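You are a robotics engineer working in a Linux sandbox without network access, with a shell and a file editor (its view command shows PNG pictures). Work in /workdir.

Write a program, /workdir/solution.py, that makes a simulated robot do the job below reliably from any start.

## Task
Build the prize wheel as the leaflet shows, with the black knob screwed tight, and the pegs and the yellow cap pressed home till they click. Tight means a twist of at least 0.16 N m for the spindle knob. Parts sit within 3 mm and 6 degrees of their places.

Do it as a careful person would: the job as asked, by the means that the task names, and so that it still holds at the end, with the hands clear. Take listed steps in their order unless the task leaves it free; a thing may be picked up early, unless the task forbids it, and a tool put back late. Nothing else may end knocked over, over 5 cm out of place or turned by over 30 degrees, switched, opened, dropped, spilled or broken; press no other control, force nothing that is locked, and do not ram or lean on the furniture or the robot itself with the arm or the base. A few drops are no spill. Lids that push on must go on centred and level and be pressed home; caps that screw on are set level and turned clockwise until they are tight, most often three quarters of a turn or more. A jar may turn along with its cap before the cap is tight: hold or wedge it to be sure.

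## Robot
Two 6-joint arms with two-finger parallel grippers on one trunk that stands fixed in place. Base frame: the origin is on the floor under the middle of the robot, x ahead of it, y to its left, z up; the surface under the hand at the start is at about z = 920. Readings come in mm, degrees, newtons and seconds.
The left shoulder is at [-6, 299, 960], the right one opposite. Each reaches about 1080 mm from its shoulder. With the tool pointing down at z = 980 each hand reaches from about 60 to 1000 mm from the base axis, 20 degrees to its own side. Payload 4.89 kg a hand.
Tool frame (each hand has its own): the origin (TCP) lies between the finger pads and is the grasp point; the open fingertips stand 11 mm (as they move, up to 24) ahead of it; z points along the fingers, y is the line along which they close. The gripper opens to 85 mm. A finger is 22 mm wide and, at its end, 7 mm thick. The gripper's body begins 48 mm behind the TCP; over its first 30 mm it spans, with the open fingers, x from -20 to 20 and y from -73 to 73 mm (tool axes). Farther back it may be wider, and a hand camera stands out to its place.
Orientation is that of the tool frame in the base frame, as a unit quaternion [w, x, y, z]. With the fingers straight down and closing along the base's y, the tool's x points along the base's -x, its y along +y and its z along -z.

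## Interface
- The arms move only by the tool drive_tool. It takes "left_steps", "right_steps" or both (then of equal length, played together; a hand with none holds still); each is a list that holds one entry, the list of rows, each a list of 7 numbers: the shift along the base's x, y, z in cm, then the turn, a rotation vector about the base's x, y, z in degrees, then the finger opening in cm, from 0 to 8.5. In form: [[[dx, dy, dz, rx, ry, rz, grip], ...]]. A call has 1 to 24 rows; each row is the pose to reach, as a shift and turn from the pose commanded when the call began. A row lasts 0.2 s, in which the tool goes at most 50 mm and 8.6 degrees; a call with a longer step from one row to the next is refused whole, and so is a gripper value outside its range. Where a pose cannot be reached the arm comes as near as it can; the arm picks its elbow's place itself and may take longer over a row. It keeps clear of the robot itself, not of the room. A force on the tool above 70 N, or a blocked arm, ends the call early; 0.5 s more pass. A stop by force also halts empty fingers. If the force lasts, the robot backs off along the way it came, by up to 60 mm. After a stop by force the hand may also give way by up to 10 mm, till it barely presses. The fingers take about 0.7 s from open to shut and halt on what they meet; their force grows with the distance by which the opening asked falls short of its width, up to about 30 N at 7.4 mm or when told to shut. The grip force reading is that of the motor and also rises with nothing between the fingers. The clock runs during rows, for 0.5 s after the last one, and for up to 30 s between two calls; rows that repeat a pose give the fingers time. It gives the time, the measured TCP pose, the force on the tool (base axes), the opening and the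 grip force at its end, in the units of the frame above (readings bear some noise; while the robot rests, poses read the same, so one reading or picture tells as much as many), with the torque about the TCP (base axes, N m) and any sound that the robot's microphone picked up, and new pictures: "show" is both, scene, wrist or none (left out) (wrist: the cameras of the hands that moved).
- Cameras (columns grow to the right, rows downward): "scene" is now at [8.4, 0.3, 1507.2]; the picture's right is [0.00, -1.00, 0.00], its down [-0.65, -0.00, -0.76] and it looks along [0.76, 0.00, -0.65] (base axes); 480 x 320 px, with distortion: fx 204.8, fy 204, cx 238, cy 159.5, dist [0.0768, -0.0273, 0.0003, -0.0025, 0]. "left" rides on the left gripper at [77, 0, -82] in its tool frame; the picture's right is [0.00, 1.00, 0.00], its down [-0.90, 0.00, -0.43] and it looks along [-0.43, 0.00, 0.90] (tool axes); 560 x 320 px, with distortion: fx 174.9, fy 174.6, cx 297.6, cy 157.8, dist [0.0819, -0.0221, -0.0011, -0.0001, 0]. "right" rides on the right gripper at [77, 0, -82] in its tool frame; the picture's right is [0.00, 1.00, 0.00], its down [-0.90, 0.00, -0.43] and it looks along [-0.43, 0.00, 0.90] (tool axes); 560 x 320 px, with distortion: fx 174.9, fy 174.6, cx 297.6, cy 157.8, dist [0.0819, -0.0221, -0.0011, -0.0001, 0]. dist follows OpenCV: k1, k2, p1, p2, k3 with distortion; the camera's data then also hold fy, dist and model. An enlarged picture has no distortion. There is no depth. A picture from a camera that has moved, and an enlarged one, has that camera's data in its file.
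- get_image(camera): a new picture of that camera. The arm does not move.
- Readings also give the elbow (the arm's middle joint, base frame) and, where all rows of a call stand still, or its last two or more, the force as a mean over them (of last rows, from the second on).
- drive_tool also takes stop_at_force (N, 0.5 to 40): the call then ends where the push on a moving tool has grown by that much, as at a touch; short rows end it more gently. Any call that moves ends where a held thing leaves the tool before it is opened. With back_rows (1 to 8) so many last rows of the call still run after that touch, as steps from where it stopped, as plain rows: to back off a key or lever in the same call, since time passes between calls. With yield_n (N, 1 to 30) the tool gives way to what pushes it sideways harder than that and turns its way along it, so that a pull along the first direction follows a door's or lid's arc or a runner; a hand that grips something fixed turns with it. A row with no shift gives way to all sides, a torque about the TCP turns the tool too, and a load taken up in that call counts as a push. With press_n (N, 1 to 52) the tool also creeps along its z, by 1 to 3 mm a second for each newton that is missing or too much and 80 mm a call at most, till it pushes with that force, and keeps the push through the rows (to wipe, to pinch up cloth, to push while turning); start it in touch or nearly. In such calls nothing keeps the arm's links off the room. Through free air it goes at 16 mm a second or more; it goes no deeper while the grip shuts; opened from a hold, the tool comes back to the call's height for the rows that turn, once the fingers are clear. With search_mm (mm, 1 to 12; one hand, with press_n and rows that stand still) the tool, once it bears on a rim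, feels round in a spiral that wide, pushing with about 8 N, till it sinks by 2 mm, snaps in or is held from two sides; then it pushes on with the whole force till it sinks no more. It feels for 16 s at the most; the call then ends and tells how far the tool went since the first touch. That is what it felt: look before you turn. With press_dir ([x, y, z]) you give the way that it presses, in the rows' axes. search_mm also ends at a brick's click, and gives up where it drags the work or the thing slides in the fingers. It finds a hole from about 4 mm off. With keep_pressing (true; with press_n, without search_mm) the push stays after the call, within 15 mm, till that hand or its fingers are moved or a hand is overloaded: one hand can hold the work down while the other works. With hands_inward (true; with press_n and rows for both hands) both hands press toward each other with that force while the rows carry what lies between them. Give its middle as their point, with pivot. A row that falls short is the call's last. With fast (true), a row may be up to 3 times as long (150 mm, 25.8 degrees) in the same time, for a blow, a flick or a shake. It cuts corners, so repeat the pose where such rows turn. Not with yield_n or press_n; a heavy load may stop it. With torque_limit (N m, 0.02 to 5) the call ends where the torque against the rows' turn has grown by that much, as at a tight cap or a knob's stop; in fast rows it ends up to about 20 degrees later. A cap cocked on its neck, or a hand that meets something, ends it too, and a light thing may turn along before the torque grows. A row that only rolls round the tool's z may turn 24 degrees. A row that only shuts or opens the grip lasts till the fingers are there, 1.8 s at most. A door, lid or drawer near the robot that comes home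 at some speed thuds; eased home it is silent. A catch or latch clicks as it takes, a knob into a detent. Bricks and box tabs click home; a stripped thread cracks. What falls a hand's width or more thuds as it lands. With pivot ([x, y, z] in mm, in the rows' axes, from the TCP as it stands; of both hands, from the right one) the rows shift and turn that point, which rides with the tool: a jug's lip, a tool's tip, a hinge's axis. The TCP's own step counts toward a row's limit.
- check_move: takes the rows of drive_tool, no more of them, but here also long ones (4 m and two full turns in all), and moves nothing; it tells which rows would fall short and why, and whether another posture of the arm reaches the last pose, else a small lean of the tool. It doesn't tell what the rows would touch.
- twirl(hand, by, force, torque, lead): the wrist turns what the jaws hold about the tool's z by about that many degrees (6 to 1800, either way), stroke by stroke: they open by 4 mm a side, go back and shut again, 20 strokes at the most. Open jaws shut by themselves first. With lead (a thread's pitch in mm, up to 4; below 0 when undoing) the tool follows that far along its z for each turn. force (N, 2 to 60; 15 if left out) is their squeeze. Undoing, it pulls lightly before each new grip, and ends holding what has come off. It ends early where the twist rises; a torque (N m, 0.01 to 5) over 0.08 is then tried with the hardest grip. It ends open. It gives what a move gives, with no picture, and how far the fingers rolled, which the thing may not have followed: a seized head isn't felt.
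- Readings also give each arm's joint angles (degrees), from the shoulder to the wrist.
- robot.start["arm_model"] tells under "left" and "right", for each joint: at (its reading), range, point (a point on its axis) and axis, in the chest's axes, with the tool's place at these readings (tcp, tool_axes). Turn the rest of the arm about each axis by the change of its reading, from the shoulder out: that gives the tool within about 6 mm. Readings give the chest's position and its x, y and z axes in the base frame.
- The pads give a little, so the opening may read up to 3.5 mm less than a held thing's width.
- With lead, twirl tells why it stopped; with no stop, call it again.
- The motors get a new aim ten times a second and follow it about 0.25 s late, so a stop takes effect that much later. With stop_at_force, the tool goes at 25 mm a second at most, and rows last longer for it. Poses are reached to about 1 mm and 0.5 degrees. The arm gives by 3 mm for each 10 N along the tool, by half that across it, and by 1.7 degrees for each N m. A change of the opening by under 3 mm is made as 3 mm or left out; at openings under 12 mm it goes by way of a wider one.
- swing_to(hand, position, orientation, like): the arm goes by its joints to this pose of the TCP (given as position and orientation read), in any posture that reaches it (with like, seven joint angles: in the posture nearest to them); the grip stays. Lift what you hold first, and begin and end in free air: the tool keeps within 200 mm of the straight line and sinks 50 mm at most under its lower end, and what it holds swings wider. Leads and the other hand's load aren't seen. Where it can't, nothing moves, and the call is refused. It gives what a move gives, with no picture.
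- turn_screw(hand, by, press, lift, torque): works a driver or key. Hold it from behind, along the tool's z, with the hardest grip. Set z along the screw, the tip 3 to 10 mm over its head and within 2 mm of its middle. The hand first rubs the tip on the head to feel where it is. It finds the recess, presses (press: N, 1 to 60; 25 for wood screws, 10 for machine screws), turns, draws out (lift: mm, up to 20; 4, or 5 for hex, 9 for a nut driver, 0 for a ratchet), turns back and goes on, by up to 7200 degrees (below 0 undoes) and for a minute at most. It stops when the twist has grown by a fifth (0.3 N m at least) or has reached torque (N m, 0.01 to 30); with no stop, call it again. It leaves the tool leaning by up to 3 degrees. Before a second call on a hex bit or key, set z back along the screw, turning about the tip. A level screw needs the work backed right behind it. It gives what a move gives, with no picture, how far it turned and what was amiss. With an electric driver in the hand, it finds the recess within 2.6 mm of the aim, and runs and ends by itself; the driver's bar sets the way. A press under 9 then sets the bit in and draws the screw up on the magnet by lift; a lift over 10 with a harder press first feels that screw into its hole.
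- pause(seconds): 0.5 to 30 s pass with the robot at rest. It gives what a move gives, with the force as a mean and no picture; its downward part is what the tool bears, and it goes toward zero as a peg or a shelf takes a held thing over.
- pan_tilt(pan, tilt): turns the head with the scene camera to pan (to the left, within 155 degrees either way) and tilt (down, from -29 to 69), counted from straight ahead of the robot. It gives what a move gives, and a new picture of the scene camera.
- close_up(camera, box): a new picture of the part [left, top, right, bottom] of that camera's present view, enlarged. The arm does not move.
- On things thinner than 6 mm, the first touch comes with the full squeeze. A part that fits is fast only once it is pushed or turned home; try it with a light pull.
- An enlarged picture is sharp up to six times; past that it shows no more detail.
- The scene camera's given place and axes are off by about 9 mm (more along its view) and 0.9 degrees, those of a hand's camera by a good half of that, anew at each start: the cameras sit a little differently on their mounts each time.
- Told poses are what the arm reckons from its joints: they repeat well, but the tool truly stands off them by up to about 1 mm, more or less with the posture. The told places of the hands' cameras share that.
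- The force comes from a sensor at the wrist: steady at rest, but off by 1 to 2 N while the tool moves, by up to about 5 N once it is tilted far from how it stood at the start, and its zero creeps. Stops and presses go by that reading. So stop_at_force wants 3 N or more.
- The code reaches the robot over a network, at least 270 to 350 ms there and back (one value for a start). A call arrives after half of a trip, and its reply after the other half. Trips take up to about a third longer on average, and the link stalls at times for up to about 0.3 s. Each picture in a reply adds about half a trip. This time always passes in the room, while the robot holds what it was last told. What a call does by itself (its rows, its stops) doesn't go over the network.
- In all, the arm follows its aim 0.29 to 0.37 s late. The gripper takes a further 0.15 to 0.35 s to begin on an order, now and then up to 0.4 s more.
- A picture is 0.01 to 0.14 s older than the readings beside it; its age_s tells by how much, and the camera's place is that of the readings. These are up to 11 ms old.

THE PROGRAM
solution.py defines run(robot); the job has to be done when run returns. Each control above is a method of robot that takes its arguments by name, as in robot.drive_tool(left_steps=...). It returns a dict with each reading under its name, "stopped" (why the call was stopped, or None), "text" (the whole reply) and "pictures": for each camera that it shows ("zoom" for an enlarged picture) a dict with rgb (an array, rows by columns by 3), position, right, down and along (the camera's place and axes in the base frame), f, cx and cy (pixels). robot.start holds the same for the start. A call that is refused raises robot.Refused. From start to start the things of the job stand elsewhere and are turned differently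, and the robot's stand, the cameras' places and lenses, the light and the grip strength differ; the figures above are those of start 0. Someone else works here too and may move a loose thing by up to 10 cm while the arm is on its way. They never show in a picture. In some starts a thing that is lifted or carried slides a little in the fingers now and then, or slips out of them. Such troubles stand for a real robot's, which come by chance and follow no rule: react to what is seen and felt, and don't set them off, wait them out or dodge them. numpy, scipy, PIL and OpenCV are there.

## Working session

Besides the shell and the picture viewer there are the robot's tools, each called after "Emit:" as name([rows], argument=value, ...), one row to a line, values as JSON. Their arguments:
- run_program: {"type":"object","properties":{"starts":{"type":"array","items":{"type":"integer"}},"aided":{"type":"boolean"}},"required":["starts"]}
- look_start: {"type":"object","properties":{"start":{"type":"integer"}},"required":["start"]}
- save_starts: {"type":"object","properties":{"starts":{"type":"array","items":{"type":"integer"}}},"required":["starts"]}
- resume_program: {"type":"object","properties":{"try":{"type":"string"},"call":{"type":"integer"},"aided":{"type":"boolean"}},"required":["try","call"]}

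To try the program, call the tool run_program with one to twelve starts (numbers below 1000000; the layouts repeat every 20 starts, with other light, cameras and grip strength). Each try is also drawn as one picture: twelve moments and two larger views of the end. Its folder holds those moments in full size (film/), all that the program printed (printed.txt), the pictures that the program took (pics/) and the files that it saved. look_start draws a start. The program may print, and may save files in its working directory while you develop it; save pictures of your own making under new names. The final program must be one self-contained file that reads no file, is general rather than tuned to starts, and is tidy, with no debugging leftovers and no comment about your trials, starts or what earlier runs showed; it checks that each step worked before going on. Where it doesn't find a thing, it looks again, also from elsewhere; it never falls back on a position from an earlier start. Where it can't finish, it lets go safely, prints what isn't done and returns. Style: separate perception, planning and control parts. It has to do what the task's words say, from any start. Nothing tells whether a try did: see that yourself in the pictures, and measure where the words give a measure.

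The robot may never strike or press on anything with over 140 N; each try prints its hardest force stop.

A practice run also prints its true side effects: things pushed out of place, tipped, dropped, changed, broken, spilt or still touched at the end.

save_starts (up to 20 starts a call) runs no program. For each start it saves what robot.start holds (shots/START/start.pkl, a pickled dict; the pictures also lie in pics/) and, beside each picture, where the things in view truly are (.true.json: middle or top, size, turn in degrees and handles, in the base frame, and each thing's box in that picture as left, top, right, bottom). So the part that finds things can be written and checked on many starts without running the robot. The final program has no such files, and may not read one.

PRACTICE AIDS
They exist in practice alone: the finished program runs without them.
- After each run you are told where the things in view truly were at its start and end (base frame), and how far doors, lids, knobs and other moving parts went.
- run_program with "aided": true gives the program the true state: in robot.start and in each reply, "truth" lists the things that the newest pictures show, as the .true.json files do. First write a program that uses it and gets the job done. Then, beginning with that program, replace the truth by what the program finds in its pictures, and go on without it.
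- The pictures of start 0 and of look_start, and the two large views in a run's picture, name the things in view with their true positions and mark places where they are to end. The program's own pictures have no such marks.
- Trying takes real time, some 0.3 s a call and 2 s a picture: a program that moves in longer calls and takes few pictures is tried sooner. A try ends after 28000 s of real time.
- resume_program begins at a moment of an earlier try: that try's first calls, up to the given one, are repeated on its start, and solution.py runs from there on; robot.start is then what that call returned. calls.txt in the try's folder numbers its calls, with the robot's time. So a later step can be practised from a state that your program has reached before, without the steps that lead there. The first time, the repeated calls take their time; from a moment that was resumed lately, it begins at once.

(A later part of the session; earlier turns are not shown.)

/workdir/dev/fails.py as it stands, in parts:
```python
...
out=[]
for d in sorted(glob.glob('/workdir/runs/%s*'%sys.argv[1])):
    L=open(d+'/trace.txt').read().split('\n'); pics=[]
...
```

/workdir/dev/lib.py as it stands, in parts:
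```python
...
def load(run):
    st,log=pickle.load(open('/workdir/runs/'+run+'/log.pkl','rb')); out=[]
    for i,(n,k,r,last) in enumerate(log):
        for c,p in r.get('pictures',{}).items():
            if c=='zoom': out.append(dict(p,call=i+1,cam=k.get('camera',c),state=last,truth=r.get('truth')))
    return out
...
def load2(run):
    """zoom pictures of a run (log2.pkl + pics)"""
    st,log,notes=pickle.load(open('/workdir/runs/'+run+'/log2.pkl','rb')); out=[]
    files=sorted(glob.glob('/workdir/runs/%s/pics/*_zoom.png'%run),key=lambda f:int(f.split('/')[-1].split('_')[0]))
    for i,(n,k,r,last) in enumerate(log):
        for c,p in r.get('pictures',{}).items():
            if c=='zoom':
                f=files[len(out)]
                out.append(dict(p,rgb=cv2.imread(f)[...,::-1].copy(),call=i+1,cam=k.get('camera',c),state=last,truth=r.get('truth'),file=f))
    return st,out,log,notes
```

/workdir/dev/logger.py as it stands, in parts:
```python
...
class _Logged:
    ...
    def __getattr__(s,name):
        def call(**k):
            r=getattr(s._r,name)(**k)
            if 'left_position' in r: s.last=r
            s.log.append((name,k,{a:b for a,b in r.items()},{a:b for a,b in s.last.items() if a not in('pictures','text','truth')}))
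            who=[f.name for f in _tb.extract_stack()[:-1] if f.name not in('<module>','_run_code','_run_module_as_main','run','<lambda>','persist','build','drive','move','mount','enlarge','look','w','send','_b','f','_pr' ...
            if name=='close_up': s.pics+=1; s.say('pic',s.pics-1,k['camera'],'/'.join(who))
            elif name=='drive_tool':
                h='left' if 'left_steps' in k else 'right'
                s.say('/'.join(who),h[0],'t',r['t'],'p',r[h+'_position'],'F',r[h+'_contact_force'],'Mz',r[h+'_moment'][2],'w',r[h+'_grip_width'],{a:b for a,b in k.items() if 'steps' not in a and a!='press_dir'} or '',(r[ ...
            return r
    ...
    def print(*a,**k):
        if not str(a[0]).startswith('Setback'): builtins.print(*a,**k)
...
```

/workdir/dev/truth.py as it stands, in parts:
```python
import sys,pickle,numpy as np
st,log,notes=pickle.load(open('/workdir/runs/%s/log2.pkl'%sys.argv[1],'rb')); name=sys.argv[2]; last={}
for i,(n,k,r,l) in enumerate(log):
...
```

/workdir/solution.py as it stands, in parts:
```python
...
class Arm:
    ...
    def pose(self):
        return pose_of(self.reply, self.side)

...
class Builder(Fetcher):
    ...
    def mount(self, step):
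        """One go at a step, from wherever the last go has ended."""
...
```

```bash
cd /workdir/dev; cat >> logger.py <<'EOF'
SNAPS=[]
def _plain(t): return (t.kind.name,t.pose.p,t.pose.R,t.score,t.set_down)
def _snap(owner,name):
    f=getattr(owner,name)
    def w(self,a,*r):
        world=BUILDER.world; arm=BUILDER.arm
        SNAPS.append(dict(what=name,pic=LOG.pics-(name=='notice'),call=len(LOG.log),mount=(arm.mount.p,arm.mount.R),level=world.level,board=(world.board[0].p,world.board[0].R,*world.board[1:]),strays=[k.name for k in world.strays],thing=_plain(a) if name=='measure' else None,**{n:[_plain(t) for t in getattr(world,n)] for n in('built','loose','holders')}))
        return f(self,a,*r)
    setattr(owner,name,w)
_snap(World,'notice'); _snap(Finder,'measure')
_save=_Logged.save
def _sv(s): _save(s); _pickle.dump(SNAPS,open('snaps.pkl','wb'))
_Logged.save=_sv
EOF
cat > replay.py <<'EOF'
"""replay.py run : runs the run's own solution.py against its log, to write snaps.pkl"""
import sys,os,pickle,glob,cv2,shutil
run=sys.argv[1]; d='/workdir/runs/'+run
st,log,_=pickle.load(open(d+'/log2.pkl','rb'))
files=iter(sorted(glob.glob(d+'/pics/*_zoom.png'),key=lambda f:int(f.split('/')[-1].split('_')[0])))
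class Fake:
    start=st; Refused=type('Refused',(Exception,),{}); i=0
    def __getattr__(s,name):
        def call(**k):
            n,k0,r,last=log[s.i]; s.i+=1
            assert n==name,(s.i,n,name)
            r=dict(r); r['pictures']={c:dict(p,rgb=cv2.imread(next(files))[...,::-1].copy() if c=='zoom' else st['pictures'][c]['rgb']) for c,p in r['pictures'].items()}
            return r
        return call
code=open(d+'/solution.py').read(); lg=open('/workdir/dev/logger.py').read()
os.makedirs('/tmp/rp'+run,exist_ok=True); os.chdir('/tmp/rp'+run)
exec(compile(code+'\n'+lg[lg.index('SNAPS=[]'):],'sol','exec')); f=Fake(); run(f); print(f.i,len(log)); shutil.copy('snaps.pkl',d)
EOF
export OMP_NUM_THREADS=1 OPENBLAS_NUM_THREADS=1; (for s in 40 41 43; do python replay.py 023_start$s; done > /tmp/r1.txt 2>&1 &  for s in 45 42 44; do python replay.py 023_start$s; done > /tmp/r2.txt 2>&1; wait); cat /tmp/r1.txt /tmp/r2.txt | cut -c1-200
```

```text
Still running in the background as job /tmp/bash_jobs.1000/cba268bea98c (pid 6180).
```

```bash
cat /tmp/r1.txt /tmp/r2.txt | cut -c1-200; ls /workdir/runs/023*/snaps.pkl; ps aux | grep replay | head -4
```

```text
Stopped: the peg is not where it was. Not done: peg, peg, post, arrow, cap
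t 2224.2
742 742
The prize wheel is built.
t 1684.5
701 701
The prize wheel is built.
t 1566.3
665 665
Stopped: the post is not where it was. Not done: post, arrow, cap
t 2617.9
866 866
The prize wheel is built.
t 2167.3
823 823
The prize wheel is built.
t 1675.4
693 693
/workdir/runs/023_start40/snaps.pkl
/workdir/runs/023_start41/snaps.pkl
/workdir/runs/023_start42/snaps.pkl
/workdir/runs/023_start43/snaps.pkl
/workdir/runs/023_start44/snaps.pkl
/workdir/runs/023_start45/snaps.pkl
agent     6408  0.0  0.0   4320  2660 ?        S    09:08   0:00 grep replay
```

```bash
cd /workdir; wc -l src/*.py; cat mk.sh; cat src/00_head.py src/10_shapes.py src/15_kit.py
```

```text
    93 src/00_head.py
   114 src/10_shapes.py
   123 src/15_kit.py
   207 src/20_fit.py
   363 src/30_find.py
   187 src/40_world.py
    83 src/50_reach.py
   318 src/55_plan.py
   155 src/60_arm.py
   630 src/70_job.py
  2273 total
#!/bin/bash
cd /workdir; if [ "$1" = final ]; then cat src/*.py > solution.py; elif [ "$1" = inject ]; then cat src/*.py dev/logger.py dev/inject.py > solution.py; else cat src/*.py dev/logger.py > solution.py; fi; python -m py_compile solution.py && wc -l solution.py
"""Builds the prize wheel in the leaflet's order.

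Parts of this file: geometry, the kit's shapes, perception, planning, control, the job.
Lengths are in mm and angles in degrees, in the robot's base frame unless said otherwise.
"""
from collections import Counter
from contextlib import suppress
from dataclasses import dataclass, field, replace
from functools import cached_property, lru_cache
from itertools import product

import cv2
import numpy as np
from scipy.optimize import least_squares
from scipy.spatial.transform import Rotation


# ======================================================================================
# Geometry
# ======================================================================================

X, Y, Z = np.eye(3)


def turn(vector):
    """Rotation matrix of a rotation vector in degrees."""
    return Rotation.from_rotvec(np.array(vector, float), degrees=True).as_matrix()


def turn_vector(matrix):
    return Rotation.from_matrix(matrix).as_rotvec(degrees=True)


def tipping(axis):
    """The least rotation that takes z to an axis."""
    normal = np.cross(Z, axis)
    angle = np.degrees(np.arctan2(np.linalg.norm(normal), axis[2]))
    return turn(angle * unit(normal + 1e-12 * Y))


def unit(vector):
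    return vector / np.linalg.norm(vector, axis=-1, keepdims=True)


def wrap(angle, period=360.0):
    return (angle + period / 2) % period - period / 2


def heading(vector):
    return np.degrees(np.arctan2(vector[1], vector[0]))


def level_distance(a, b):
    return float(np.hypot(a[0] - b[0], a[1] - b[1]))


class Pose:
    """A rigid placement: position p and rotation matrix R."""

    def __init__(self, p=(0, 0, 0), R=None):
        self.p = np.array(p, float)
        self.R = np.eye(3) if R is None else R

    @classmethod
    def upright(cls, p, yaw=0.0):
        return cls(p, turn(yaw * Z))

    def __matmul__(self, other):
        return Pose(self.place(other.p), self.R @ other.R)

    def inverse(self):
        return Pose(-self.R.T @ self.p, self.R.T)

    def place(self, points):
        return np.asarray(points, float) @ self.R.T + self.p

    def local(self, points):
        return (np.asarray(points, float) - self.p) @ self.R

    def shifted(self, by):
        return Pose(self.p + by, self.R)

    def turned(self, vector, about):
        R = turn(vector)
        return Pose(about + R @ (self.p - about), R @ self.R)

    @property
    def yaw(self):
        return heading(self.R[:, 0])

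    @property
    def lean(self):
        return float(np.degrees(np.arccos(np.clip(self.R[2, 2], -1, 1))))


# ======================================================================================
# Shapes
# ======================================================================================

def circle(centre, radius, spacing):
    """Points and tangents of a level circle."""
    angles = np.linspace(0, 2 * np.pi, int(np.clip(2 * np.pi * radius / spacing, 16, 90)),
                         endpoint=False)
    radial = np.stack([np.cos(angles), np.sin(angles), 0 * angles], 1)
    return centre + radius * radial, np.cross(Z, radial)


def segment(a, b, spacing):
    """Points and tangents of a straight edge, short of its ends."""
    count = int(np.clip(np.linalg.norm(b - a) / spacing, 2, 30))
    steps = (np.arange(count)[:, None] + 1) / (count + 1)
    return a + steps * (b - a), np.tile(unit(b - a), (count, 1))


def rectangle(half_x, half_y, x=0.0, y=0.0):
    return [(x - half_x, y - half_y), (x + half_x, y - half_y),
            (x + half_x, y + half_y), (x - half_x, y + half_y)]


class Round:
    """A solid of revolution about z. Profile: (radius, height, shows as an edge)."""

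    def __init__(self, profile):
        self.radii, self.heights, self.sharp = np.array(profile, float).T
        self.hull = np.vstack([circle(height * Z, radius, 5)[0]
                               for radius, height in zip(self.radii, self.heights)])

    def distance(self, points):
        height = points[..., 2]
        radial = np.hypot(points[..., 0], points[..., 1])
        radial = radial - np.interp(height, self.heights, self.radii)
        return combine(radial, np.maximum(self.heights[0] - height, height - self.heights[-1]))

    def edges(self, eye, spacing):
        rings = zip(self.radii, self.heights, self.sharp)
        found = [circle(height * Z, radius, spacing) for radius, height, sharp in rings if sharp]
        away, bearing = np.hypot(eye[0], eye[1]), np.arctan2(eye[1], eye[0])
        for r0, r1, z0, z1 in zip(self.radii, self.radii[1:], self.heights, self.heights[1:]):
            cosine = (r0 + (r1 - r0) / (z1 - z0) * (eye[2] - z0)) / max(away, 1e-6)
            if abs(cosine) < 0.95 and z1 - z0 > 2.5:
                for angle in bearing + np.arccos(cosine) * np.array([1, -1]):
                    out = np.array([np.cos(angle), np.sin(angle), 0])
                    found.append(segment(r0 * out + z0 * Z, r1 * out + z1 * Z, spacing))
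        return found


class Block:
    """A prism along z over a convex, anticlockwise outline."""

    def __init__(self, outline, low, high, foot=True):
        self.corners = np.array([(x, y, 0) for x, y in outline], float)
        self.low, self.high, self.foot = low, high, foot
        self.normals = np.cross(unit(np.roll(self.corners, -1, 0) - self.corners), Z)
        self.offsets = (self.normals * self.corners).sum(1)
        self.hull = np.vstack([self.corners + low * Z, self.corners + high * Z])

    def distance(self, points):
        height = points[..., 2]
        return combine((points @ self.normals.T - self.offsets).max(-1),
                       np.maximum(self.low - height, height - self.high))

    def edges(self, eye, spacing):
        found = []
        for a, b in zip(self.corners, np.roll(self.corners, -1, 0)):
            found.append(segment(a + self.high * Z, b + self.high * Z, spacing))
            found.append(segment(a + self.low * Z, a + self.high * Z, spacing))
            if self.foot:
                found.append(segment(a + self.low * Z, b + self.low * Z, spacing))
        return found


def combine(sideways, upward):
    """Signed distance of a prism from those of its wall and of its faces."""
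    outside = np.hypot(np.maximum(sideways, 0), np.maximum(upward, 0))
    return outside + np.minimum(np.maximum(sideways, upward), 0)


@dataclass
class Shape:
    """Solids, with rings (centre, radius) and lines (from, to) that show on their faces."""
    solids: list
    rings: list = field(default_factory=list)
    lines: list = field(default_factory=list)
    spacing: float = 1.5

    def __add__(self, other):
        return Shape(self.solids + other.solids, self.rings + other.rings,
                     self.lines + other.lines, self.spacing)

    @cached_property
    def hull(self):
        return np.vstack([solid.hull for solid in self.solids])

    def distance(self, points):
        return np.min([solid.distance(points) for solid in self.solids], 0)

    def edges(self, eye):
        found = [edge for solid in self.solids for edge in solid.edges(eye, self.spacing)]
        found += [circle(np.array(c, float), r, self.spacing) for c, r in self.rings]
        found += [segment(np.array(a, float), np.array(b, float), self.spacing)
                  for a, b in self.lines]
        return np.vstack([p for p, _ in found]), np.vstack([t for _, t in found])


def square_mouth(half, height, x=0.0):
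    corners = [(*corner, height) for corner in rectangle(half, half, x)]
    return list(zip(corners, corners[1:] + corners[:1]))


# ======================================================================================
# The kit and the leaflet's steps
# ======================================================================================

@dataclass(eq=False)
class Kind:
    """A kind of part. Its frame has the origin in the middle of its foot and z up, as built."""
    name: str
    shape: Shape
    colour: str
    width: float = 0.0          # between the fingers
    tip: float = 0.0            # how far above its foot the fingers end
    grip_x: float = 0.0         # where along its x they hold it
    flats: float = 0.0          # turn from one pair of flats to the next (0: round)
    period: float = 0.0         # turn after which it fits its seat again (0: any)
    holder: Shape = None        # what it is laid out in
    raised: float = 0.0         # how far that holder lifts it off the board
    two_sided: bool = False     # whether it is the same either way up

    @cached_property
    def height(self):
        return self.shape.hull[:, 2].max()

    @cached_property
    def middle(self):
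        return self.shape.hull.mean(0) * [1, 1, 0] + self.height / 2 * Z

    @cached_property
    def spine(self):
        """Points 1 mm apart, midway between the lines along which the pads can touch it."""
        points = self.grip_x * X + np.arange(0.5, self.height)[:, None] * Z
        return points[np.abs(self.shape.distance(points + self.width / 2 * Y)) < 0.3]


SOCKET_X = 102.0
PEG_HOLES = [turn((30 + 60 * k) * Z) @ (68 * X) + 10 * Z for k in range(6)]

PLINTH = Kind("plinth", Shape(
    [Block(rectangle(88.8, 59.8, 29), 0, 11.8, foot=False), Round([(5, 12, 1), (5, 69, 1)]),
     Round([(4, 69, 0), (4, 80, 0), (3, 81, 1)]), Block(rectangle(11.2, 11.2, SOCKET_X), 12, 34)],
    lines=square_mouth(6.3, 34, SOCKET_X), spacing=2), "black", period=360,
    holder=Shape([Block(rectangle(54, 70, 29), 0, 9), Block(rectangle(99, 36, 29), 0, 9)]))
BEARING = Kind("bearing", Shape([Round([(15, 0.4, 1), (15, 19.6, 1)])], rings=[(0 * Z, 5.6), (20 * Z, 5.6)]),
               "yellow", width=30, tip=4, two_sided=True)
WHEEL = Kind("wheel", Shape(
    [Round([(80, 0, 0), (80, 9.7, 1)]), Round([(19, 10, 1), (19, 27.5, 1)])],
    rings=[(27.6 * Z, 5.25), (10 * Z, 76.8)] + [(hole, 3.6) for hole in PEG_HOLES],
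    lines=[Pose.upright(10 * Z, heading(hole)).place([(22, side, 0), (64, side, 0)])
           for hole in PEG_HOLES for side in (-0.45, 0.45)], spacing=4),
    "blue", width=38, tip=13, period=360)
PLATE = Kind("hub plate", Shape([Round([(22, 0.4, 1), (22, 7.6, 1)])], rings=[(8 * Z, 5.6)]),
             "green", width=44, tip=-4, holder=Shape([Round([(10, 0, 0), (10, 8, 0)])]),
             raised=8, two_sided=True)
KNOB = Kind("knob", Shape([Round([(16, 0, 1), (16, 18, 1), (13, 21, 0), (5, 23, 0)])], rings=[(0 * Z, 4.2)]),
            "black", width=32, tip=6)
PEG = Kind("peg", Shape([Round([(3.5, 0, 1), (3.5, 9, 0)]),
                         Round([(6.5, 9, 1), (6.5, 30, 1), (4.5, 32, 1)])], spacing=1),
           "grey", width=13, tip=14, holder=Shape([Round([(10, 0, 1), (10, 9, 1)])]))
POST = Kind("post", Shape([Block(rectangle(6, 6), 0, 59), Block(rectangle(4, 4), 59, 69.5),
                           Round([(3.3, 69.5, 0), (3.3, 78.5, 1), (2.2, 80, 1)])], spacing=1),
            "grey", width=12, tip=36, flats=90, period=90,
            holder=Shape([Block(rectangle(11, 11), 0, 18)]))
ARROW = Kind("arrow", Shape([Block([(-50, 0), (-28, -12), (12, -12), (12, 12), (-28, 12)], 0, 10)],
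                            lines=square_mouth(4.5, 10)),
             "red", width=24, tip=1.5, grip_x=-8, flats=180, period=360, raised=8,
             holder=Shape([Block(rectangle(3, 20, x), 0, 8) for x in (-28, -8)]), two_sided=True)
CAP = Kind("cap", Shape([Round([(9, 0, 1), (9, 10.5, 1), (9, 14, 1), (5, 17, 0)])], rings=[(0 * Z, 3.7)], spacing=1),
           "yellow", width=18, tip=3.5)
SMALL_PARTS = (BEARING, PLATE, KNOB, PEG, POST, ARROW, CAP)


@dataclass(eq=False)
class Step:
    kind: Kind
    carrier: Kind               # the part it goes on or into
    seat: np.ndarray            # its place in the carrier's frame
    depth: float                # how far above that place it first meets the carrier
    clicks: bool = False


STEPS = [Step(BEARING, PLINTH, 12 * Z, 69),
         Step(WHEEL, PLINTH, 32 * Z, 49),
         Step(PLATE, PLINTH, 60 * Z, 21),
         Step(KNOB, PLINTH, 69.3 * Z, 11.7),
         *[Step(PEG, WHEEL, hole - 9 * Z, 9, clicks=True) for hole in PEG_HOLES],
         Step(POST, PLINTH, SOCKET_X * X + 12 * Z, 22),
         Step(ARROW, POST, 59 * Z, 21),
         Step(CAP, POST, 70 * Z, 10, clicks=True)]


def in_kit(kind):
    return sum(step.kind is kind for step in STEPS)


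def fingertip(opening):
    """How far the fingertips stand ahead of the TCP."""
    return 24.0 - 0.93 * (57.15 - np.sqrt(57.15 ** 2 - (opening / 2 - 5) ** 2))


def pad_middle(opening):
    """The middle of the square at the pads' end, in the tool frame."""
    return (fingertip(opening) - 11) * Z


def gripper_boxes(opening):
    """The gripper as boxes (x range, y range, z range) in the tool frame."""
    tip, gap = fingertip(opening), opening / 2
    finger = [((-11, 11), (gap, gap + 7), (tip - 38, tip)),
              ((-8, 8), (gap + 7, gap + 14), (tip - 38, tip - 7)),
              ((-19, 19), (gap, gap + 34), (tip - 62, tip - 39)),
              ((-19, 19), (gap, 73), (-95, tip - 62))]
    mirrored = [(x, (-y[1], -y[0]), z) for x, y, z in finger]
    body = [((-20, 20), (-30, 30), (-95, -48)), ((-54, -30), (-20, 20), (-120, -76)),
            ((62, 100), (-22, 22), (-112, -76)), ((-40, 40), (-40, 40), (-290, -100))]
    return finger + mirrored + body


def gripper_shape(opening):
    """The gripper, as it hides things from its own camera."""
    return Shape([Block([(x[0], y[0]), (x[1], y[0]), (x[1], y[1]), (x[0], y[1])], *z)
                  for x, y, z in gripper_boxes(opening)[:9]])
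```

```bash
cd /workdir; cat src/20_fit.py src/30_find.py
```

```text
# ======================================================================================
# Perception
# ======================================================================================

BENCH_LEVEL = 920.0
BOARD_THICKNESS = 20.0


class View:
    """An enlarged (so undistorted) picture with its camera, corrected for the camera's mount."""

    def __init__(self, picture, mount=None, hand=None):
        axes = np.array([picture["right"], picture["down"], picture["along"]], float).T
        self.told = Pose(picture["position"], Rotation.from_matrix(axes).as_matrix())
        self.camera = self.told if mount is None else self.told @ mount
        self.focal = float(picture["f"])
        self.centre = np.array([picture["cx"], picture["cy"]], float)
        self.rgb = np.asarray(picture["rgb"])
        self.lab = cv2.cvtColor(self.rgb.astype(np.float32) / 255, cv2.COLOR_RGB2LAB)
        self.size = np.array(self.rgb.shape[1::-1])
        self.hand = [] if hand is None else [hand]

    @cached_property
    def colours(self):
        """A mask for each colour, over the part of the picture that shows the bench in reach."""
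        spots = self.on_level(np.indices(self.size).T, BENCH_LEVEL)
        near = (np.hypot(spots[..., 0], spots[..., 1]) < 1200) & (np.abs(spots[..., 1]) < 700)
        return colour_masks(self.rgb, near & (spots[..., 0] > 350))

    @cached_property
    def slope(self):
        """How sharply the picture changes at each pixel."""
        smooth = cv2.GaussianBlur(self.lab, (0, 0), 1.0)
        return np.linalg.norm(np.dstack(np.gradient(smooth, axis=(0, 1))), axis=-1)

    def project(self, points, camera=None):
        seen = (camera or self.camera).local(points)
        return self.centre + self.focal * seen[..., :2] / np.maximum(seen[..., 2:], 1.0)

    def on_level(self, pixels, height):
        """Where the pixels' rays meet a level plane."""
        flat = (np.asarray(pixels, float) - self.centre) / self.focal
        rays = np.concatenate([flat, np.ones_like(flat[..., :1])], -1) @ self.camera.R.T
        return self.camera.p + rays * (height - self.camera.p[2]) / np.minimum(rays[..., 2:], -1e-3)

    def scale(self, point):
        """Pixels per mm at a point."""
        return self.focal / max(self.camera.local(point)[2], 1.0)

    def contains(self, pixels, margin=3):
        return ((pixels > margin) & (pixels < self.size - 1 - margin)).all(-1)


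def sample(image, pixels):
    pixels = pixels.astype(np.float32)
    return cv2.remap(image, pixels[..., 0], pixels[..., 1], cv2.INTER_LINEAR,
                     borderMode=cv2.BORDER_REPLICATE)


def unhidden(view, points, bodies):
    """Which points the camera sees past the bodies, given as (shape, pose)."""
    steps = np.r_[0.4, 0.8, 1.5, 2.5, 4, 6, np.arange(9, 240, 5.0)]
    rays = points[:, None] + steps[:, None] * unit(view.camera.p - points)[:, None]
    clear = view.contains(view.project(points))
    for shape, pose in bodies:
        local = pose.local(rays)
        near = ((local >= shape.hull.min(0)) & (local <= shape.hull.max(0))).all(-1) & clear[:, None]
        clear[np.nonzero(near)[0][shape.distance(local[near]) < -0.08]] = False
    return clear


def outline(view, shape, pose, blockers=()):
    """The visible edge points of a shape (in its own frame), their pixels and image normals."""
    points, tangents = shape.edges(pose.local(view.camera.p))
    keep = unhidden(view, pose.place(points), [(shape, pose), *blockers, *view.hand])
    points, tangents = points[keep], tangents[keep]
    pixels = view.project(pose.place(points))
    along = view.project(pose.place(points + 0.1 * tangents)) - pixels + 1e-9
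    return points, pixels, unit(along) @ np.array([[0, 1], [-1, 0]])


def sweep(view, shape, pose, shifts, step, blockers=()):
    """How well the outline lies on the picture's edges, for each shift of the pose."""
    points, _, normals = outline(view, shape, pose, blockers)
    if len(points) < 12:
        return np.zeros(len(shifts))
    thin = slice(None, None, 1 + len(points) // 150)
    points, normals = pose.place(points[thin]), normals[thin].astype(np.float32)
    blur = max(0.7, 0.5 * step * view.scale(pose.p))
    smooth = cv2.GaussianBlur(view.lab, (0, 0), blur)
    pixels = view.project(points + shifts[:, None])
    slope = (sample(smooth, pixels + blur * normals) - sample(smooth, pixels - blur * normals))
    along = normals[:, ::-1] * np.float32([1, -1])
    twist = (sample(smooth, pixels + blur * along) - sample(smooth, pixels - blur * along))
    strength = np.maximum(np.linalg.norm(slope, axis=-1) - np.linalg.norm(twist, axis=-1), 0)
    return (view.contains(pixels) * strength / (strength + 4)).mean(1)


def grid(reach, step, a=X, b=Y):
    """Shifts in the plane of a and b, out to a reach."""
    ticks = np.arange(-np.floor(reach / step), np.floor(reach / step) + 1) * step
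    u, v = (axis.ravel() for axis in np.meshgrid(ticks, ticks))
    inside = np.hypot(u, v) <= reach + 1e-6
    return u[inside, None] * a + v[inside, None] * b


def best_start(view, shape, poses, shifts, step, blockers=()):
    """Of all poses under all shifts, the one whose outline fits best, with its score."""
    best = (-1.0, poses[0])
    for pose in poses:
        scores = sweep(view, shape, pose, shifts, step, blockers)
        if scores.max() > best[0]:
            best = (scores.max(), pose.shifted(shifts[scores.argmax()]))
    return best[1], best[0]


def nearest_edges(view, pixels, normals, reach):
    """Offset along each normal to the likeliest edge within reach (px), and its contrast."""
    ticks = np.arange(-np.ceil(reach) - 2, np.ceil(reach) + 2.1, 0.5)
    smooth = cv2.GaussianBlur(view.lab, (0, 0), 1.0)
    profiles = sample(smooth, pixels[:, None] + ticks[:, None] * normals[:, None])
    slope = np.linalg.norm(profiles[:, 4:] - profiles[:, :-4], axis=-1)
    before, middle, after = slope[:, :-2], slope[:, 1:-1], slope[:, 2:]
    offsets = ticks[3:-3] + 0.25 * (after - before) / np.maximum(2 * middle - before - after, 1e-6)
    peak = (middle >= before) & (middle > after) & (middle > 1.2)
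    merit = peak * middle / (middle + 8) * np.exp(-(ticks[3:-3] / reach) ** 2)
    rows, best = np.arange(len(pixels)), merit.argmax(1)
    found = merit[rows, best] > 0
    return np.where(found, offsets[rows, best], reach), found * middle[rows, best]


@dataclass
class Match:
    """A fitted pose; support is the share of the outline that lies on edges of the picture."""
    pose: Pose
    support: float = 0.0
    points: np.ndarray = None
    targets: np.ndarray = None
    normals: np.ndarray = None
    weights: np.ndarray = None

    def misfit(self, view, pose, camera=None):
        pixels = view.project(pose.place(self.points), camera)
        return ((pixels - self.targets) * self.normals).sum(1) * self.weights


ON_LEVEL = (9, 9, 0, 0, 0, 0)
TURNING = (9, 9, 0, 0, 0, 9)
FREE = (9, 9, 9, 5, 5, 9)


def refine(view, shape, start, freedom, blockers=(), frame=None, reach=1.6):
    """Pulls a pose onto the picture's edges.

    freedom: how far it may shift along and turn about each axis of the frame (0: not at all).
    """
    frame = frame or Pose(start.p)
    freedom = np.array(freedom, float)
    loose = freedom > 0

    def moved(values):
        change = np.zeros(6)
        change[loose] = values * freedom[loose]
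        return start.turned(frame.R @ change[3:], frame.p).shifted(frame.R @ change[:3])

    values, scale = np.zeros(loose.sum()), view.scale(start.p)
    fine = max(0.25, 0.8 / scale)
    for width in (reach, reach * 0.6, 2.4 * fine, 2 * fine, 2 * fine):
        points, pixels, normals = outline(view, shape, moved(values), blockers)
        if len(points) < 12:
            return Match(start)
        offsets, contrast = nearest_edges(view, pixels, normals, max(width * scale, 1.5))
        weights = np.sqrt(contrast / (contrast + 6)) / (0.5 * width * scale)
        match = Match(start, 0.0, points, pixels + offsets[:, None] * normals, normals, weights)
        values = least_squares(lambda v: np.r_[match.misfit(view, moved(v)), v], values,
                               loss="cauchy", max_nfev=8, diff_step=1e-3).x
    match.pose = moved(values)
    close = np.abs(match.misfit(view, match.pose)) < 1.6 * fine * scale * match.weights
    match.support = float((close * np.minimum(contrast / 3, 1)).mean())
    return match


def calibrate(views, matches, guess):
    """The camera's true place on its mount, and the pose of the level thing that all views show.

    Returns also the largest disagreement (mm) left between the views.
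    """
    def unpack(values):
        mount = Pose(values[:3], turn(values[3:6]))
        return mount, guess.turned(values[9:12], guess.p).shifted(values[6:9])

    marks = 60 * np.array([X, Y, -X, -Y])
    seen = [view.camera.inverse() @ match.pose for view, match in zip(views, matches)]

    def disagreement(values):
        mount, pose = unpack(values)
        return np.array([(view.told @ mount @ local).place(marks) - pose.place(marks)
                         for view, local in zip(views, seen)])

    def misfit(values):
        priors = np.r_[values[:3] / 5, values[3:6] / 0.6, unpack(values)[1].R[:2, 2] / 0.004]
        return np.r_[disagreement(values).ravel() / 0.5, priors]

    values = least_squares(misfit, np.zeros(12)).x
    return *unpack(values), float(np.linalg.norm(disagreement(values).mean(1), axis=1).max())


# Colours as ranges of log(R/G), log(B/G) and log(G), counted from those of the wooden board.
COLOURS = {"red": ((0.42, -0.05, -9), (9, 0.8, 9)),
           "green": ((-9, -0.7, -9), (-0.45, 0.3, 9)),
           "blue": ((-9, 0.58, -9), (-0.36, 9, 9)),
           "yellow": ((-0.3, -9, -9), (0.5, -0.33, 9)),
           "black": ((-0.36, 0.16, -9), (-0.06, 0.58, -0.35)),
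           "grey": ((-0.36, 0.14, -0.5), (-0.06, 0.58, 9)),
           "wood": ((-0.13, -0.25, -0.7), (0.2, 0.16, 9))}
SECTORS = ("yellow", "red", "blue") * 2
SECTOR_FACES = [Block([(0, 0)] + [(turn((60 * k + by) * Z) @ (76 * X))[:2] for by in range(-30, 31, 10)],
                      9, 10) for k in range(6)]


def colour_masks(rgb, region):
    logs = np.log(cv2.GaussianBlur(rgb.astype(np.float32), (0, 0), 0.8) + 6)
    tones = np.stack([logs[..., 0] - logs[..., 1], logs[..., 2] - logs[..., 1], logs[..., 1]], -1)
    woody = region & (cv2.inRange(tones, (0.08, -0.6, 4.2), (0.42, -0.2, 9.0)) > 0)
    tones -= np.median(tones[woody], 0) if woody.mean() > 0.015 else np.float32([0.22, -0.35, 4.9])
    return {name: cv2.inRange(tones, np.float32(low), np.float32(high)) & region
            for name, (low, high) in COLOURS.items()}


def silhouette(view, bodies):
    mask = np.zeros(view.rgb.shape[:2], np.uint8)
    for shape, pose in bodies:
        for solid in shape.solids:
            points = pose.place(solid.hull)
            pixels = view.project(points[view.camera.local(points)[:, 2] > 5])
            if len(pixels) > 2:
                cv2.fillConvexPoly(mask, cv2.convexHull(np.int32(pixels * 4)), 1, shift=2)
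    return mask


def blobs(mask, least):
    """The pixels of each patch of a mask, with its holes filled."""
    mask = cv2.morphologyEx(mask, cv2.MORPH_OPEN, np.ones((3, 3), np.uint8))
    for contour in cv2.findContours(mask, cv2.RETR_EXTERNAL, cv2.CHAIN_APPROX_SIMPLE)[0]:
        if cv2.contourArea(contour) >= least:
            yield cv2.findNonZero(cv2.fillPoly(np.zeros_like(mask), [contour], 1))[:, 0]


def colour_share(view, colour, shape, pose, blockers=()):
    """How much of what can be seen of a shape has that colour."""
    seen = silhouette(view, [(shape, pose)]) > silhouette(view, [*blockers, *view.hand])
    return float(view.colours[colour][seen].mean()) if seen.sum() > 20 else 0.0


def level_rectangle(view, pixels, height):
    """The smallest rectangle round pixels of a level face: pose (x along it), length and width."""
    centre, size, angle = cv2.minAreaRect(np.float32(view.on_level(pixels, height)[:, :2]))
    return Pose.upright([*centre, height], angle + 90 * (size[1] > size[0])), max(size), min(size)


def sector_share(view, pose):
    """How much of the wheel's colour pattern shows at that pose."""
    angles, radii = np.meshgrid(np.radians(np.arange(2.5, 360, 5)), (30, 38, 62, 72))
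    points = np.stack([radii * np.cos(angles), radii * np.sin(angles), 10 + 0 * radii], -1)
    pixels = view.project(pose.place(points))
    sectors = np.round(np.degrees(angles) / 60).astype(int) % 6
    return sum(sample(view.colours[colour], pixels)[(sectors == k) & view.contains(pixels)].sum()
               for k, colour in enumerate(SECTORS)) / angles.size


def spot_wheel(view, level):
    """The wheel's rough pose, from its colours; good to a half turn. None if it doesn't show."""
    poses = []
    for pixels in blobs(view.colours["blue"], 12):
        sector = view.on_level(pixels, level + 10).mean(0) - 10 * Z
        poses += [Pose.upright(sector - turn((yaw + 120) * Z) @ (52 * X), yaw)
                  for yaw in range(0, 360, 10)]
    shares = [sector_share(view, pose) for pose in poses]
    return poses[int(np.argmax(shares))] if poses and max(shares) > 0.4 else None


def spot_leaning_wheel(view, level):
    """Rough poses of the wheel that put the rim of its painted face where the picture has it."""
    painted = np.max([view.colours[colour] for colour in SECTORS], 0)
    painted = cv2.morphologyEx(painted, cv2.MORPH_CLOSE, np.ones((9, 9), np.uint8))
    pixels = max(blobs(painted, 2000), key=len, default=None)
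    if pixels is None:
        return []
    rim = cv2.convexHull(pixels)[:, 0]
    rays = view.on_level(rim, level) - view.camera.p

    def misfit(values):
        centre, axis = values[:3] - view.camera.p, unit(np.r_[values[3:], 1])
        spots = rays * (centre @ axis / (rays @ axis))[:, None]
        return np.linalg.norm(spots - centre, axis=1) - 76.8

    poses = []
    for slope in 0.6 * np.array([X, Y, -X, -Y]):
        start = np.r_[view.on_level(pixels.mean(0), level + 40), slope[:2]]
        values = least_squares(misfit, start, loss="cauchy", max_nfev=60).x
        face = Pose(values[:3], tipping(np.r_[values[3:], 1]))
        turned = [face @ Pose.upright(-10 * Z, yaw) for yaw in range(0, 180, 6)]
        pose = max(turned, key=lambda pose: sector_share(view, pose))
        if sector_share(view, pose) > 0.4 and pose.p[2] > level - 30:
            poses.append(pose)
    return poses


def follow_sectors(view, pose):
    """The wheel's pose, turned until its colours lie as in the picture."""
    turns = np.arange(-60, 60.1, 1.0)
    shares = np.array([sector_share(view, pose @ Pose.upright(0 * Z, by)) for by in turns])
    return pose @ Pose.upright(0 * Z, turns[shares >= 0.97 * shares.max()].mean())


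def fit_wheel(view, rough, riders=(), heights=(0,)):
    """The wheel's pose in all six freedoms, from a rough one; riders are the bodies on it."""
    def carried(pose):
        return [(shape, pose @ rough.inverse() @ place) for shape, place in riders]

    matches = []
    for height in heights:
        pose = rough.shifted(unit(view.camera.p - rough.p) * height)
        pose = follow_sectors(view, best_start(view, WHEEL.shape, [pose], grid(16, 2), 2)[0])
        pose = refine(view, WHEEL.shape, pose, (9, 9, 9, 0, 0, 9), carried(pose), reach=3).pose
        matches.append(refine(view, WHEEL.shape, pose, FREE, carried(pose)))
    return max(matches, key=lambda match: match.support)


def spot_plinth(view, level):
    """The rough pose of the plinth's base plate (middle, x along it), or None."""
    found = []
    for pixels in blobs(view.colours["black"], 60):
        pose, length, width = level_rectangle(view, pixels, level + 12)
        found.append((abs(length - 190) / 190 + abs(width - 120) / 120, pose.shifted(-12 * Z)))
    miss, pose = min(found, key=lambda entry: entry[0], default=(9, None))
    return pose if miss < 0.45 else None


def fit_plinth(view, plate):
    """The plinth's pose, from the rough one of its base plate."""
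    matches = []
    for way in (0, 180):
        poses = [plate @ Pose.upright([0, 0, 0], way + by) @ Pose(-29 * X) for by in (-3, 0, 3)]
        pose, _ = best_start(view, PLINTH.shape, poses, grid(15, 1.5), 1.5)
        pose = refine(view, PLINTH.shape, pose, TURNING, reach=3).pose
        matches.append(refine(view, PLINTH.shape, pose, TURNING))
    return max(matches, key=lambda match: match.support)


def spot_board(view, level, inside):
    """The board that bears a point: its pose (x along it, y away from the robot) and its size."""
    wood = cv2.morphologyEx(view.colours["wood"], cv2.MORPH_CLOSE, np.ones((3, 3), np.uint8))
    target = view.project(inside)
    nearest = min(blobs(wood, 60), key=lambda p: np.linalg.norm(p - target, axis=1).min())
    pose, length, width = level_rectangle(view, nearest, level)
    return pose @ Pose.upright(0 * Z, 180 * (pose.R[:, 1] @ pose.p < 0)), length, width


@dataclass(eq=False)
class Thing:
    kind: Kind
    pose: Pose
    score: float = 1.0
    carrier: "Thing" = None     # what it is built on
    set_down: bool = False      # whether it stands where a hand has put it

    @property
    def body(self):
        return self.kind.shape, self.pose

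    @property
    def centre(self):
        return self.pose.place(self.kind.middle)

    @property
    def points(self):
        return self.pose.place(self.kind.shape.hull)


def overlap(view, pixels, shape, pose):
    """Intersection over union of a patch and a shape's silhouette."""
    mask = silhouette(view, [(shape, pose)])
    common = int(mask[pixels[:, 1], pixels[:, 0]].sum())
    return common / (int(mask.sum()) + len(pixels) - common)


def likeliest(view, pixels, shape, poses, count):
    """The poses in which a shape covers a patch best."""
    overlaps = [overlap(view, pixels, shape, pose) for pose in poses]
    return [poses[k] for k in np.argsort(overlaps)[-count:] if overlaps[k] > 0.4]


def explain_laid_out(view, pixels, kind, level, blockers):
    """The part of that kind, standing as it is laid out, which best explains a patch, or None."""
    middle = kind.middle + kind.height * (0.35 if kind is POST else 0.05) * Z
    centre = view.on_level(pixels.mean(0), level + kind.raised + middle[2])
    poses = [Pose.upright(centre, yaw) @ Pose(-middle)
             for yaw in np.arange(0, kind.period or 1, 10)]
    if kind is POST:    # its sides mirror the board, so that only its top shows as a patch
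        if not 15 < len(pixels) / view.scale(poses[0].p) ** 2 < 600:
            return None
        shape, reach = kind.shape + kind.holder, 9
    else:
        poses, shape, reach = likeliest(view, pixels, kind.shape, poses, 4), kind.shape, 3
    if not poses:
        return None
    pose, _ = best_start(view, shape, poses, grid(reach, 1), 1, blockers)
    match = refine(view, shape, pose, TURNING if kind.period else ON_LEVEL, blockers)
    likeness = 0.75 if kind is POST else overlap(view, pixels, kind.shape, match.pose)
    return Thing(kind, match.pose, match.support * likeness)


@lru_cache(maxsize=None)
def attitudes(kind):
    """Rotations in which a fallen part may come to rest, in groups of those that lean alike."""
    leans = {ARROW: (0, 20, 40), PLATE: (0, 20, 45), BEARING: (0, 25, 90), PEG: (0, 60, 90, 112),
             POST: (0, 75, 90)}.get(kind, (0, 25, 90, 180))
    return [[turn(yaw * Z) @ turn(lean * Y) @ turn(spin * Z)
             for yaw in (range(0, 360, 10) if lean % 180 or kind.period else [0])
             for spin in (range(0, 360, 90) if lean and kind is ARROW else [0])] for lean in leans]


def onto_ground(view, kind, pose, ground):
    """A pose, slid along the camera's ray until the part's lowest point is at a height."""
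    middle, lowest = pose.place(kind.middle), pose.place(kind.shape.hull)[:, 2].min()
    return pose.shifted(view.on_level(view.project(middle), ground + middle[2] - lowest) - middle)


def fit_fallen(view, kind, rough, ground, blockers):
    """A fit in all six freedoms, squared with the ground where the part lies nearly flat on it."""
    pose, _ = best_start(view, kind.shape, [rough], grid(4, 0.8), 0.8, blockers)
    for reach in (2.5, 1.6):
        free = refine(view, kind.shape, pose, (9, 9, 5, 12, 12, 12), blockers,
                      Pose(pose.place(kind.middle)), reach)
        pose = free.pose
    axis, middle = pose.R[:, 2], pose.place(kind.middle)
    excess = wrap(pose.lean, 90)
    free.support -= 0.12    # a part seldom comes to rest aslant
    if abs(excess) > 22:
        return free
    pose = pose.turned(excess * unit(np.cross(axis, Z) + 1e-9), middle)
    pose = onto_ground(view, kind, pose, ground)
    flat = refine(view, kind.shape, pose, TURNING, blockers, Pose(pose.place(kind.middle)))
    return max(flat, free, key=lambda match: match.support)


def onto_patch(view, pixels, kind, R, ground):
    """The pose with that rotation in which a part on the ground is centred on a patch."""
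    centre = view.on_level(pixels.mean(0), ground)
    pose = onto_ground(view, kind, Pose(centre - R @ kind.middle, R), ground)
    area = cv2.moments(silhouette(view, [(kind.shape, pose)]))
    seen = np.array([area["m10"], area["m01"]]) / max(area["m00"], 1)
    height = pose.place(kind.middle)[2]
    return pose.shifted(view.on_level(pixels.mean(0), height) - view.on_level(seen, height))


def edges_explained(view, pixels, shape, pose):
    """The share of the edges within a patch that lie on a shape's outline."""
    marks = np.ones(view.rgb.shape[:2], np.uint8)
    spots = np.int32(outline(view, shape, pose)[1].round())
    marks[spots[:, 1], spots[:, 0]] = 0
    near = cv2.distanceTransform(marks, cv2.DIST_L2, 3) < 1 + view.scale(pose.p)
    weights = np.clip(view.slope[pixels[:, 1], pixels[:, 0]] - 1.0, 0, 3)
    return float(weights @ near[pixels[:, 1], pixels[:, 0]] / (weights.sum() + 1))


def explain_fallen(view, pixels, kind, ground, blockers):
    """The part of that kind, lying anyhow on the ground, which best explains a patch, or None."""
    area = len(pixels) / view.scale(view.on_level(pixels.mean(0), ground)) ** 2
    if not 0.25 < area / (kind.width * max(kind.height, kind.width)) < 4:
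        return None
    things = []
    for group in attitudes(kind):
        poses = [onto_patch(view, pixels, kind, R, ground) for R in group]
        for pose in likeliest(view, pixels, kind.shape, poses, 3):
            match = fit_fallen(view, kind, pose, ground, blockers)
            if kind.two_sided and match.pose.lean > 90:
                match.pose = match.pose @ Pose(kind.height * Z, turn(180 * X))
            likeness = (overlap(view, pixels, kind.shape, match.pose)
                        + edges_explained(view, pixels, kind.shape, match.pose)) / 2
            odds = 0.8 if kind is KNOB and match.pose.lean > 135 else 1.0
            things.append(Thing(kind, match.pose, match.support * likeness * odds))
    return max(things, key=lambda thing: thing.score, default=None)


def backdrop(view, things, colour):
    """Where the things may show a colour; a part that lies on their flat faces stands out."""
    mask, rest = np.zeros(view.rgb.shape[:2], np.uint8), []
    for thing in things:
        solids, faces = thing.kind.shape.solids, []
        if thing.kind is PLINTH:
            faces = [(solids[0], "black")]
        elif thing.kind is WHEEL:
            faces = [(solids[0], colour), *zip(SECTOR_FACES, SECTORS)]
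        for solid, paint in faces:
            mask[silhouette(view, [(Shape([solid]), thing.pose)]) > 0] = paint == colour
        rest.append((Shape(solids[bool(faces):]), thing.pose))
    return mask | silhouette(view, [*rest, *view.hand])


def disc(radius):
    return cv2.getStructuringElement(cv2.MORPH_ELLIPSE, (int(np.ceil(radius)) * 2 + 1,) * 2)


def patches(view, level, things, colour, fallen):
    """The patches of a colour that the known things do not account for."""
    scale = view.focal / (view.camera.p[2] - level)
    if not fallen:
        known = silhouette(view, [thing.body for thing in things] + view.hand)
        return list(blobs(view.colours[colour] & ~cv2.dilate(known, disc(2 * scale)), 12))
    mask = view.colours[colour] & ~cv2.dilate(backdrop(view, things, colour), disc(1.5 * scale))
    mask = cv2.morphologyEx(mask, cv2.MORPH_OPEN, disc(1.5 * scale))
    found = list(blobs(mask, 12))
    if colour == "grey":    # on a grey ground a grey part shows by its outline alone
        edges = np.uint8(view.slope > 1.0) & cv2.erode(mask, disc(4 * scale))
        found += blobs(cv2.morphologyEx(edges, cv2.MORPH_CLOSE, disc(7 * scale)), 12)
    return found


def fit_resting(view, thing, levels, blockers, reach=4):
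    """A close fit of a part that stands on one of the levels."""
    kind, matches = thing.kind, []
    lean = 2 * (kind in (PEG, POST))
    for level in levels:
        pose = onto_ground(view, kind, thing.pose, level)
        pose, _ = best_start(view, kind.shape, [pose], grid(reach, 0.6), 0.6, blockers)
        freedom = (9, 9, 0, lean, lean, 9 * bool(kind.period))
        matches.append(refine(view, kind.shape, pose, freedom, blockers))
    return max(matches, key=lambda match: match.support)


def fit_on_seat(view, step, seat, blockers):
    """The pose of a part that rests on its seat or on the way down to it, or None."""
    kind = step.kind
    turns = range(0, 360, 10) if kind in (ARROW, WHEEL) else [0]
    shifts = np.arange(0, step.depth + 1, 0.7)[:, None] * Z
    pose, _ = best_start(view, kind.shape, [seat.turned(by * Z, seat.p) for by in turns],
                         shifts, 0.7, blockers)
    match = refine(view, kind.shape, pose, (1, 1, 4, 3, 3, 9 * bool(kind.period)), blockers)
    shown = colour_share(view, kind.colour, kind.shape, match.pose) > 0.15
    there = level_distance(match.pose.p, seat.p) < 3 and match.support > 0.5
    return match.pose if shown and there else None


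def fit_held(view, kind, hand, held):
    """The pose of the part in the fingers, which may have let it slide or swivel between them."""
    pose, across = hand @ held, hand.R[:, 1]
    ahead = unit(np.cross(across, pose.R[:, 2]))
    pads = Pose(hand.place(pad_middle(kind.width)), np.stack([ahead, across, np.cross(ahead, across)], 1))
    poses = [pose.turned(by * across, pads.p) for by in (0, -4, 4, -8, 8)]
    shifts = np.arange(-9, 9.1, 0.5)[:, None] * ahead
    start, _ = best_start(view, kind.shape, poses, shifts, 0.6)
    matches = [refine(view, kind.shape, first, (4, 1, 0, 0, 3, 0), frame=pads) for first in (pose, start)]
    return matches[int(matches[1].support > matches[0].support + 0.12)]


def fit_entry(view, carrier, step, blockers):
    """The carrier's pose, from a close view of the place where the step's part meets it."""
    shape, pose = carrier.body
    frame = Pose(pose.place(step.seat + step.depth * Z))
    if carrier.kind is WHEEL:
        poses = [pose.turned(by * Z, pose.p) for by in np.arange(-7, 7.1, 0.7)]
        pose, _ = best_start(view, shape, poses, grid(1, 0.5), 0.5, blockers)
        return refine(view, shape, pose, (1, 1, 0, 0, 0, 2), blockers, reach=1.0)
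    pose, _ = best_start(view, shape, [pose], grid(2.5, 0.4), 0.4, blockers)
    freedom = (2, 2, 0, 1, 1, 2) if carrier.kind is POST else (2, 2, 0, 0, 0, 0)
    return refine(view, shape, pose, freedom, blockers, frame, 1.0)
```

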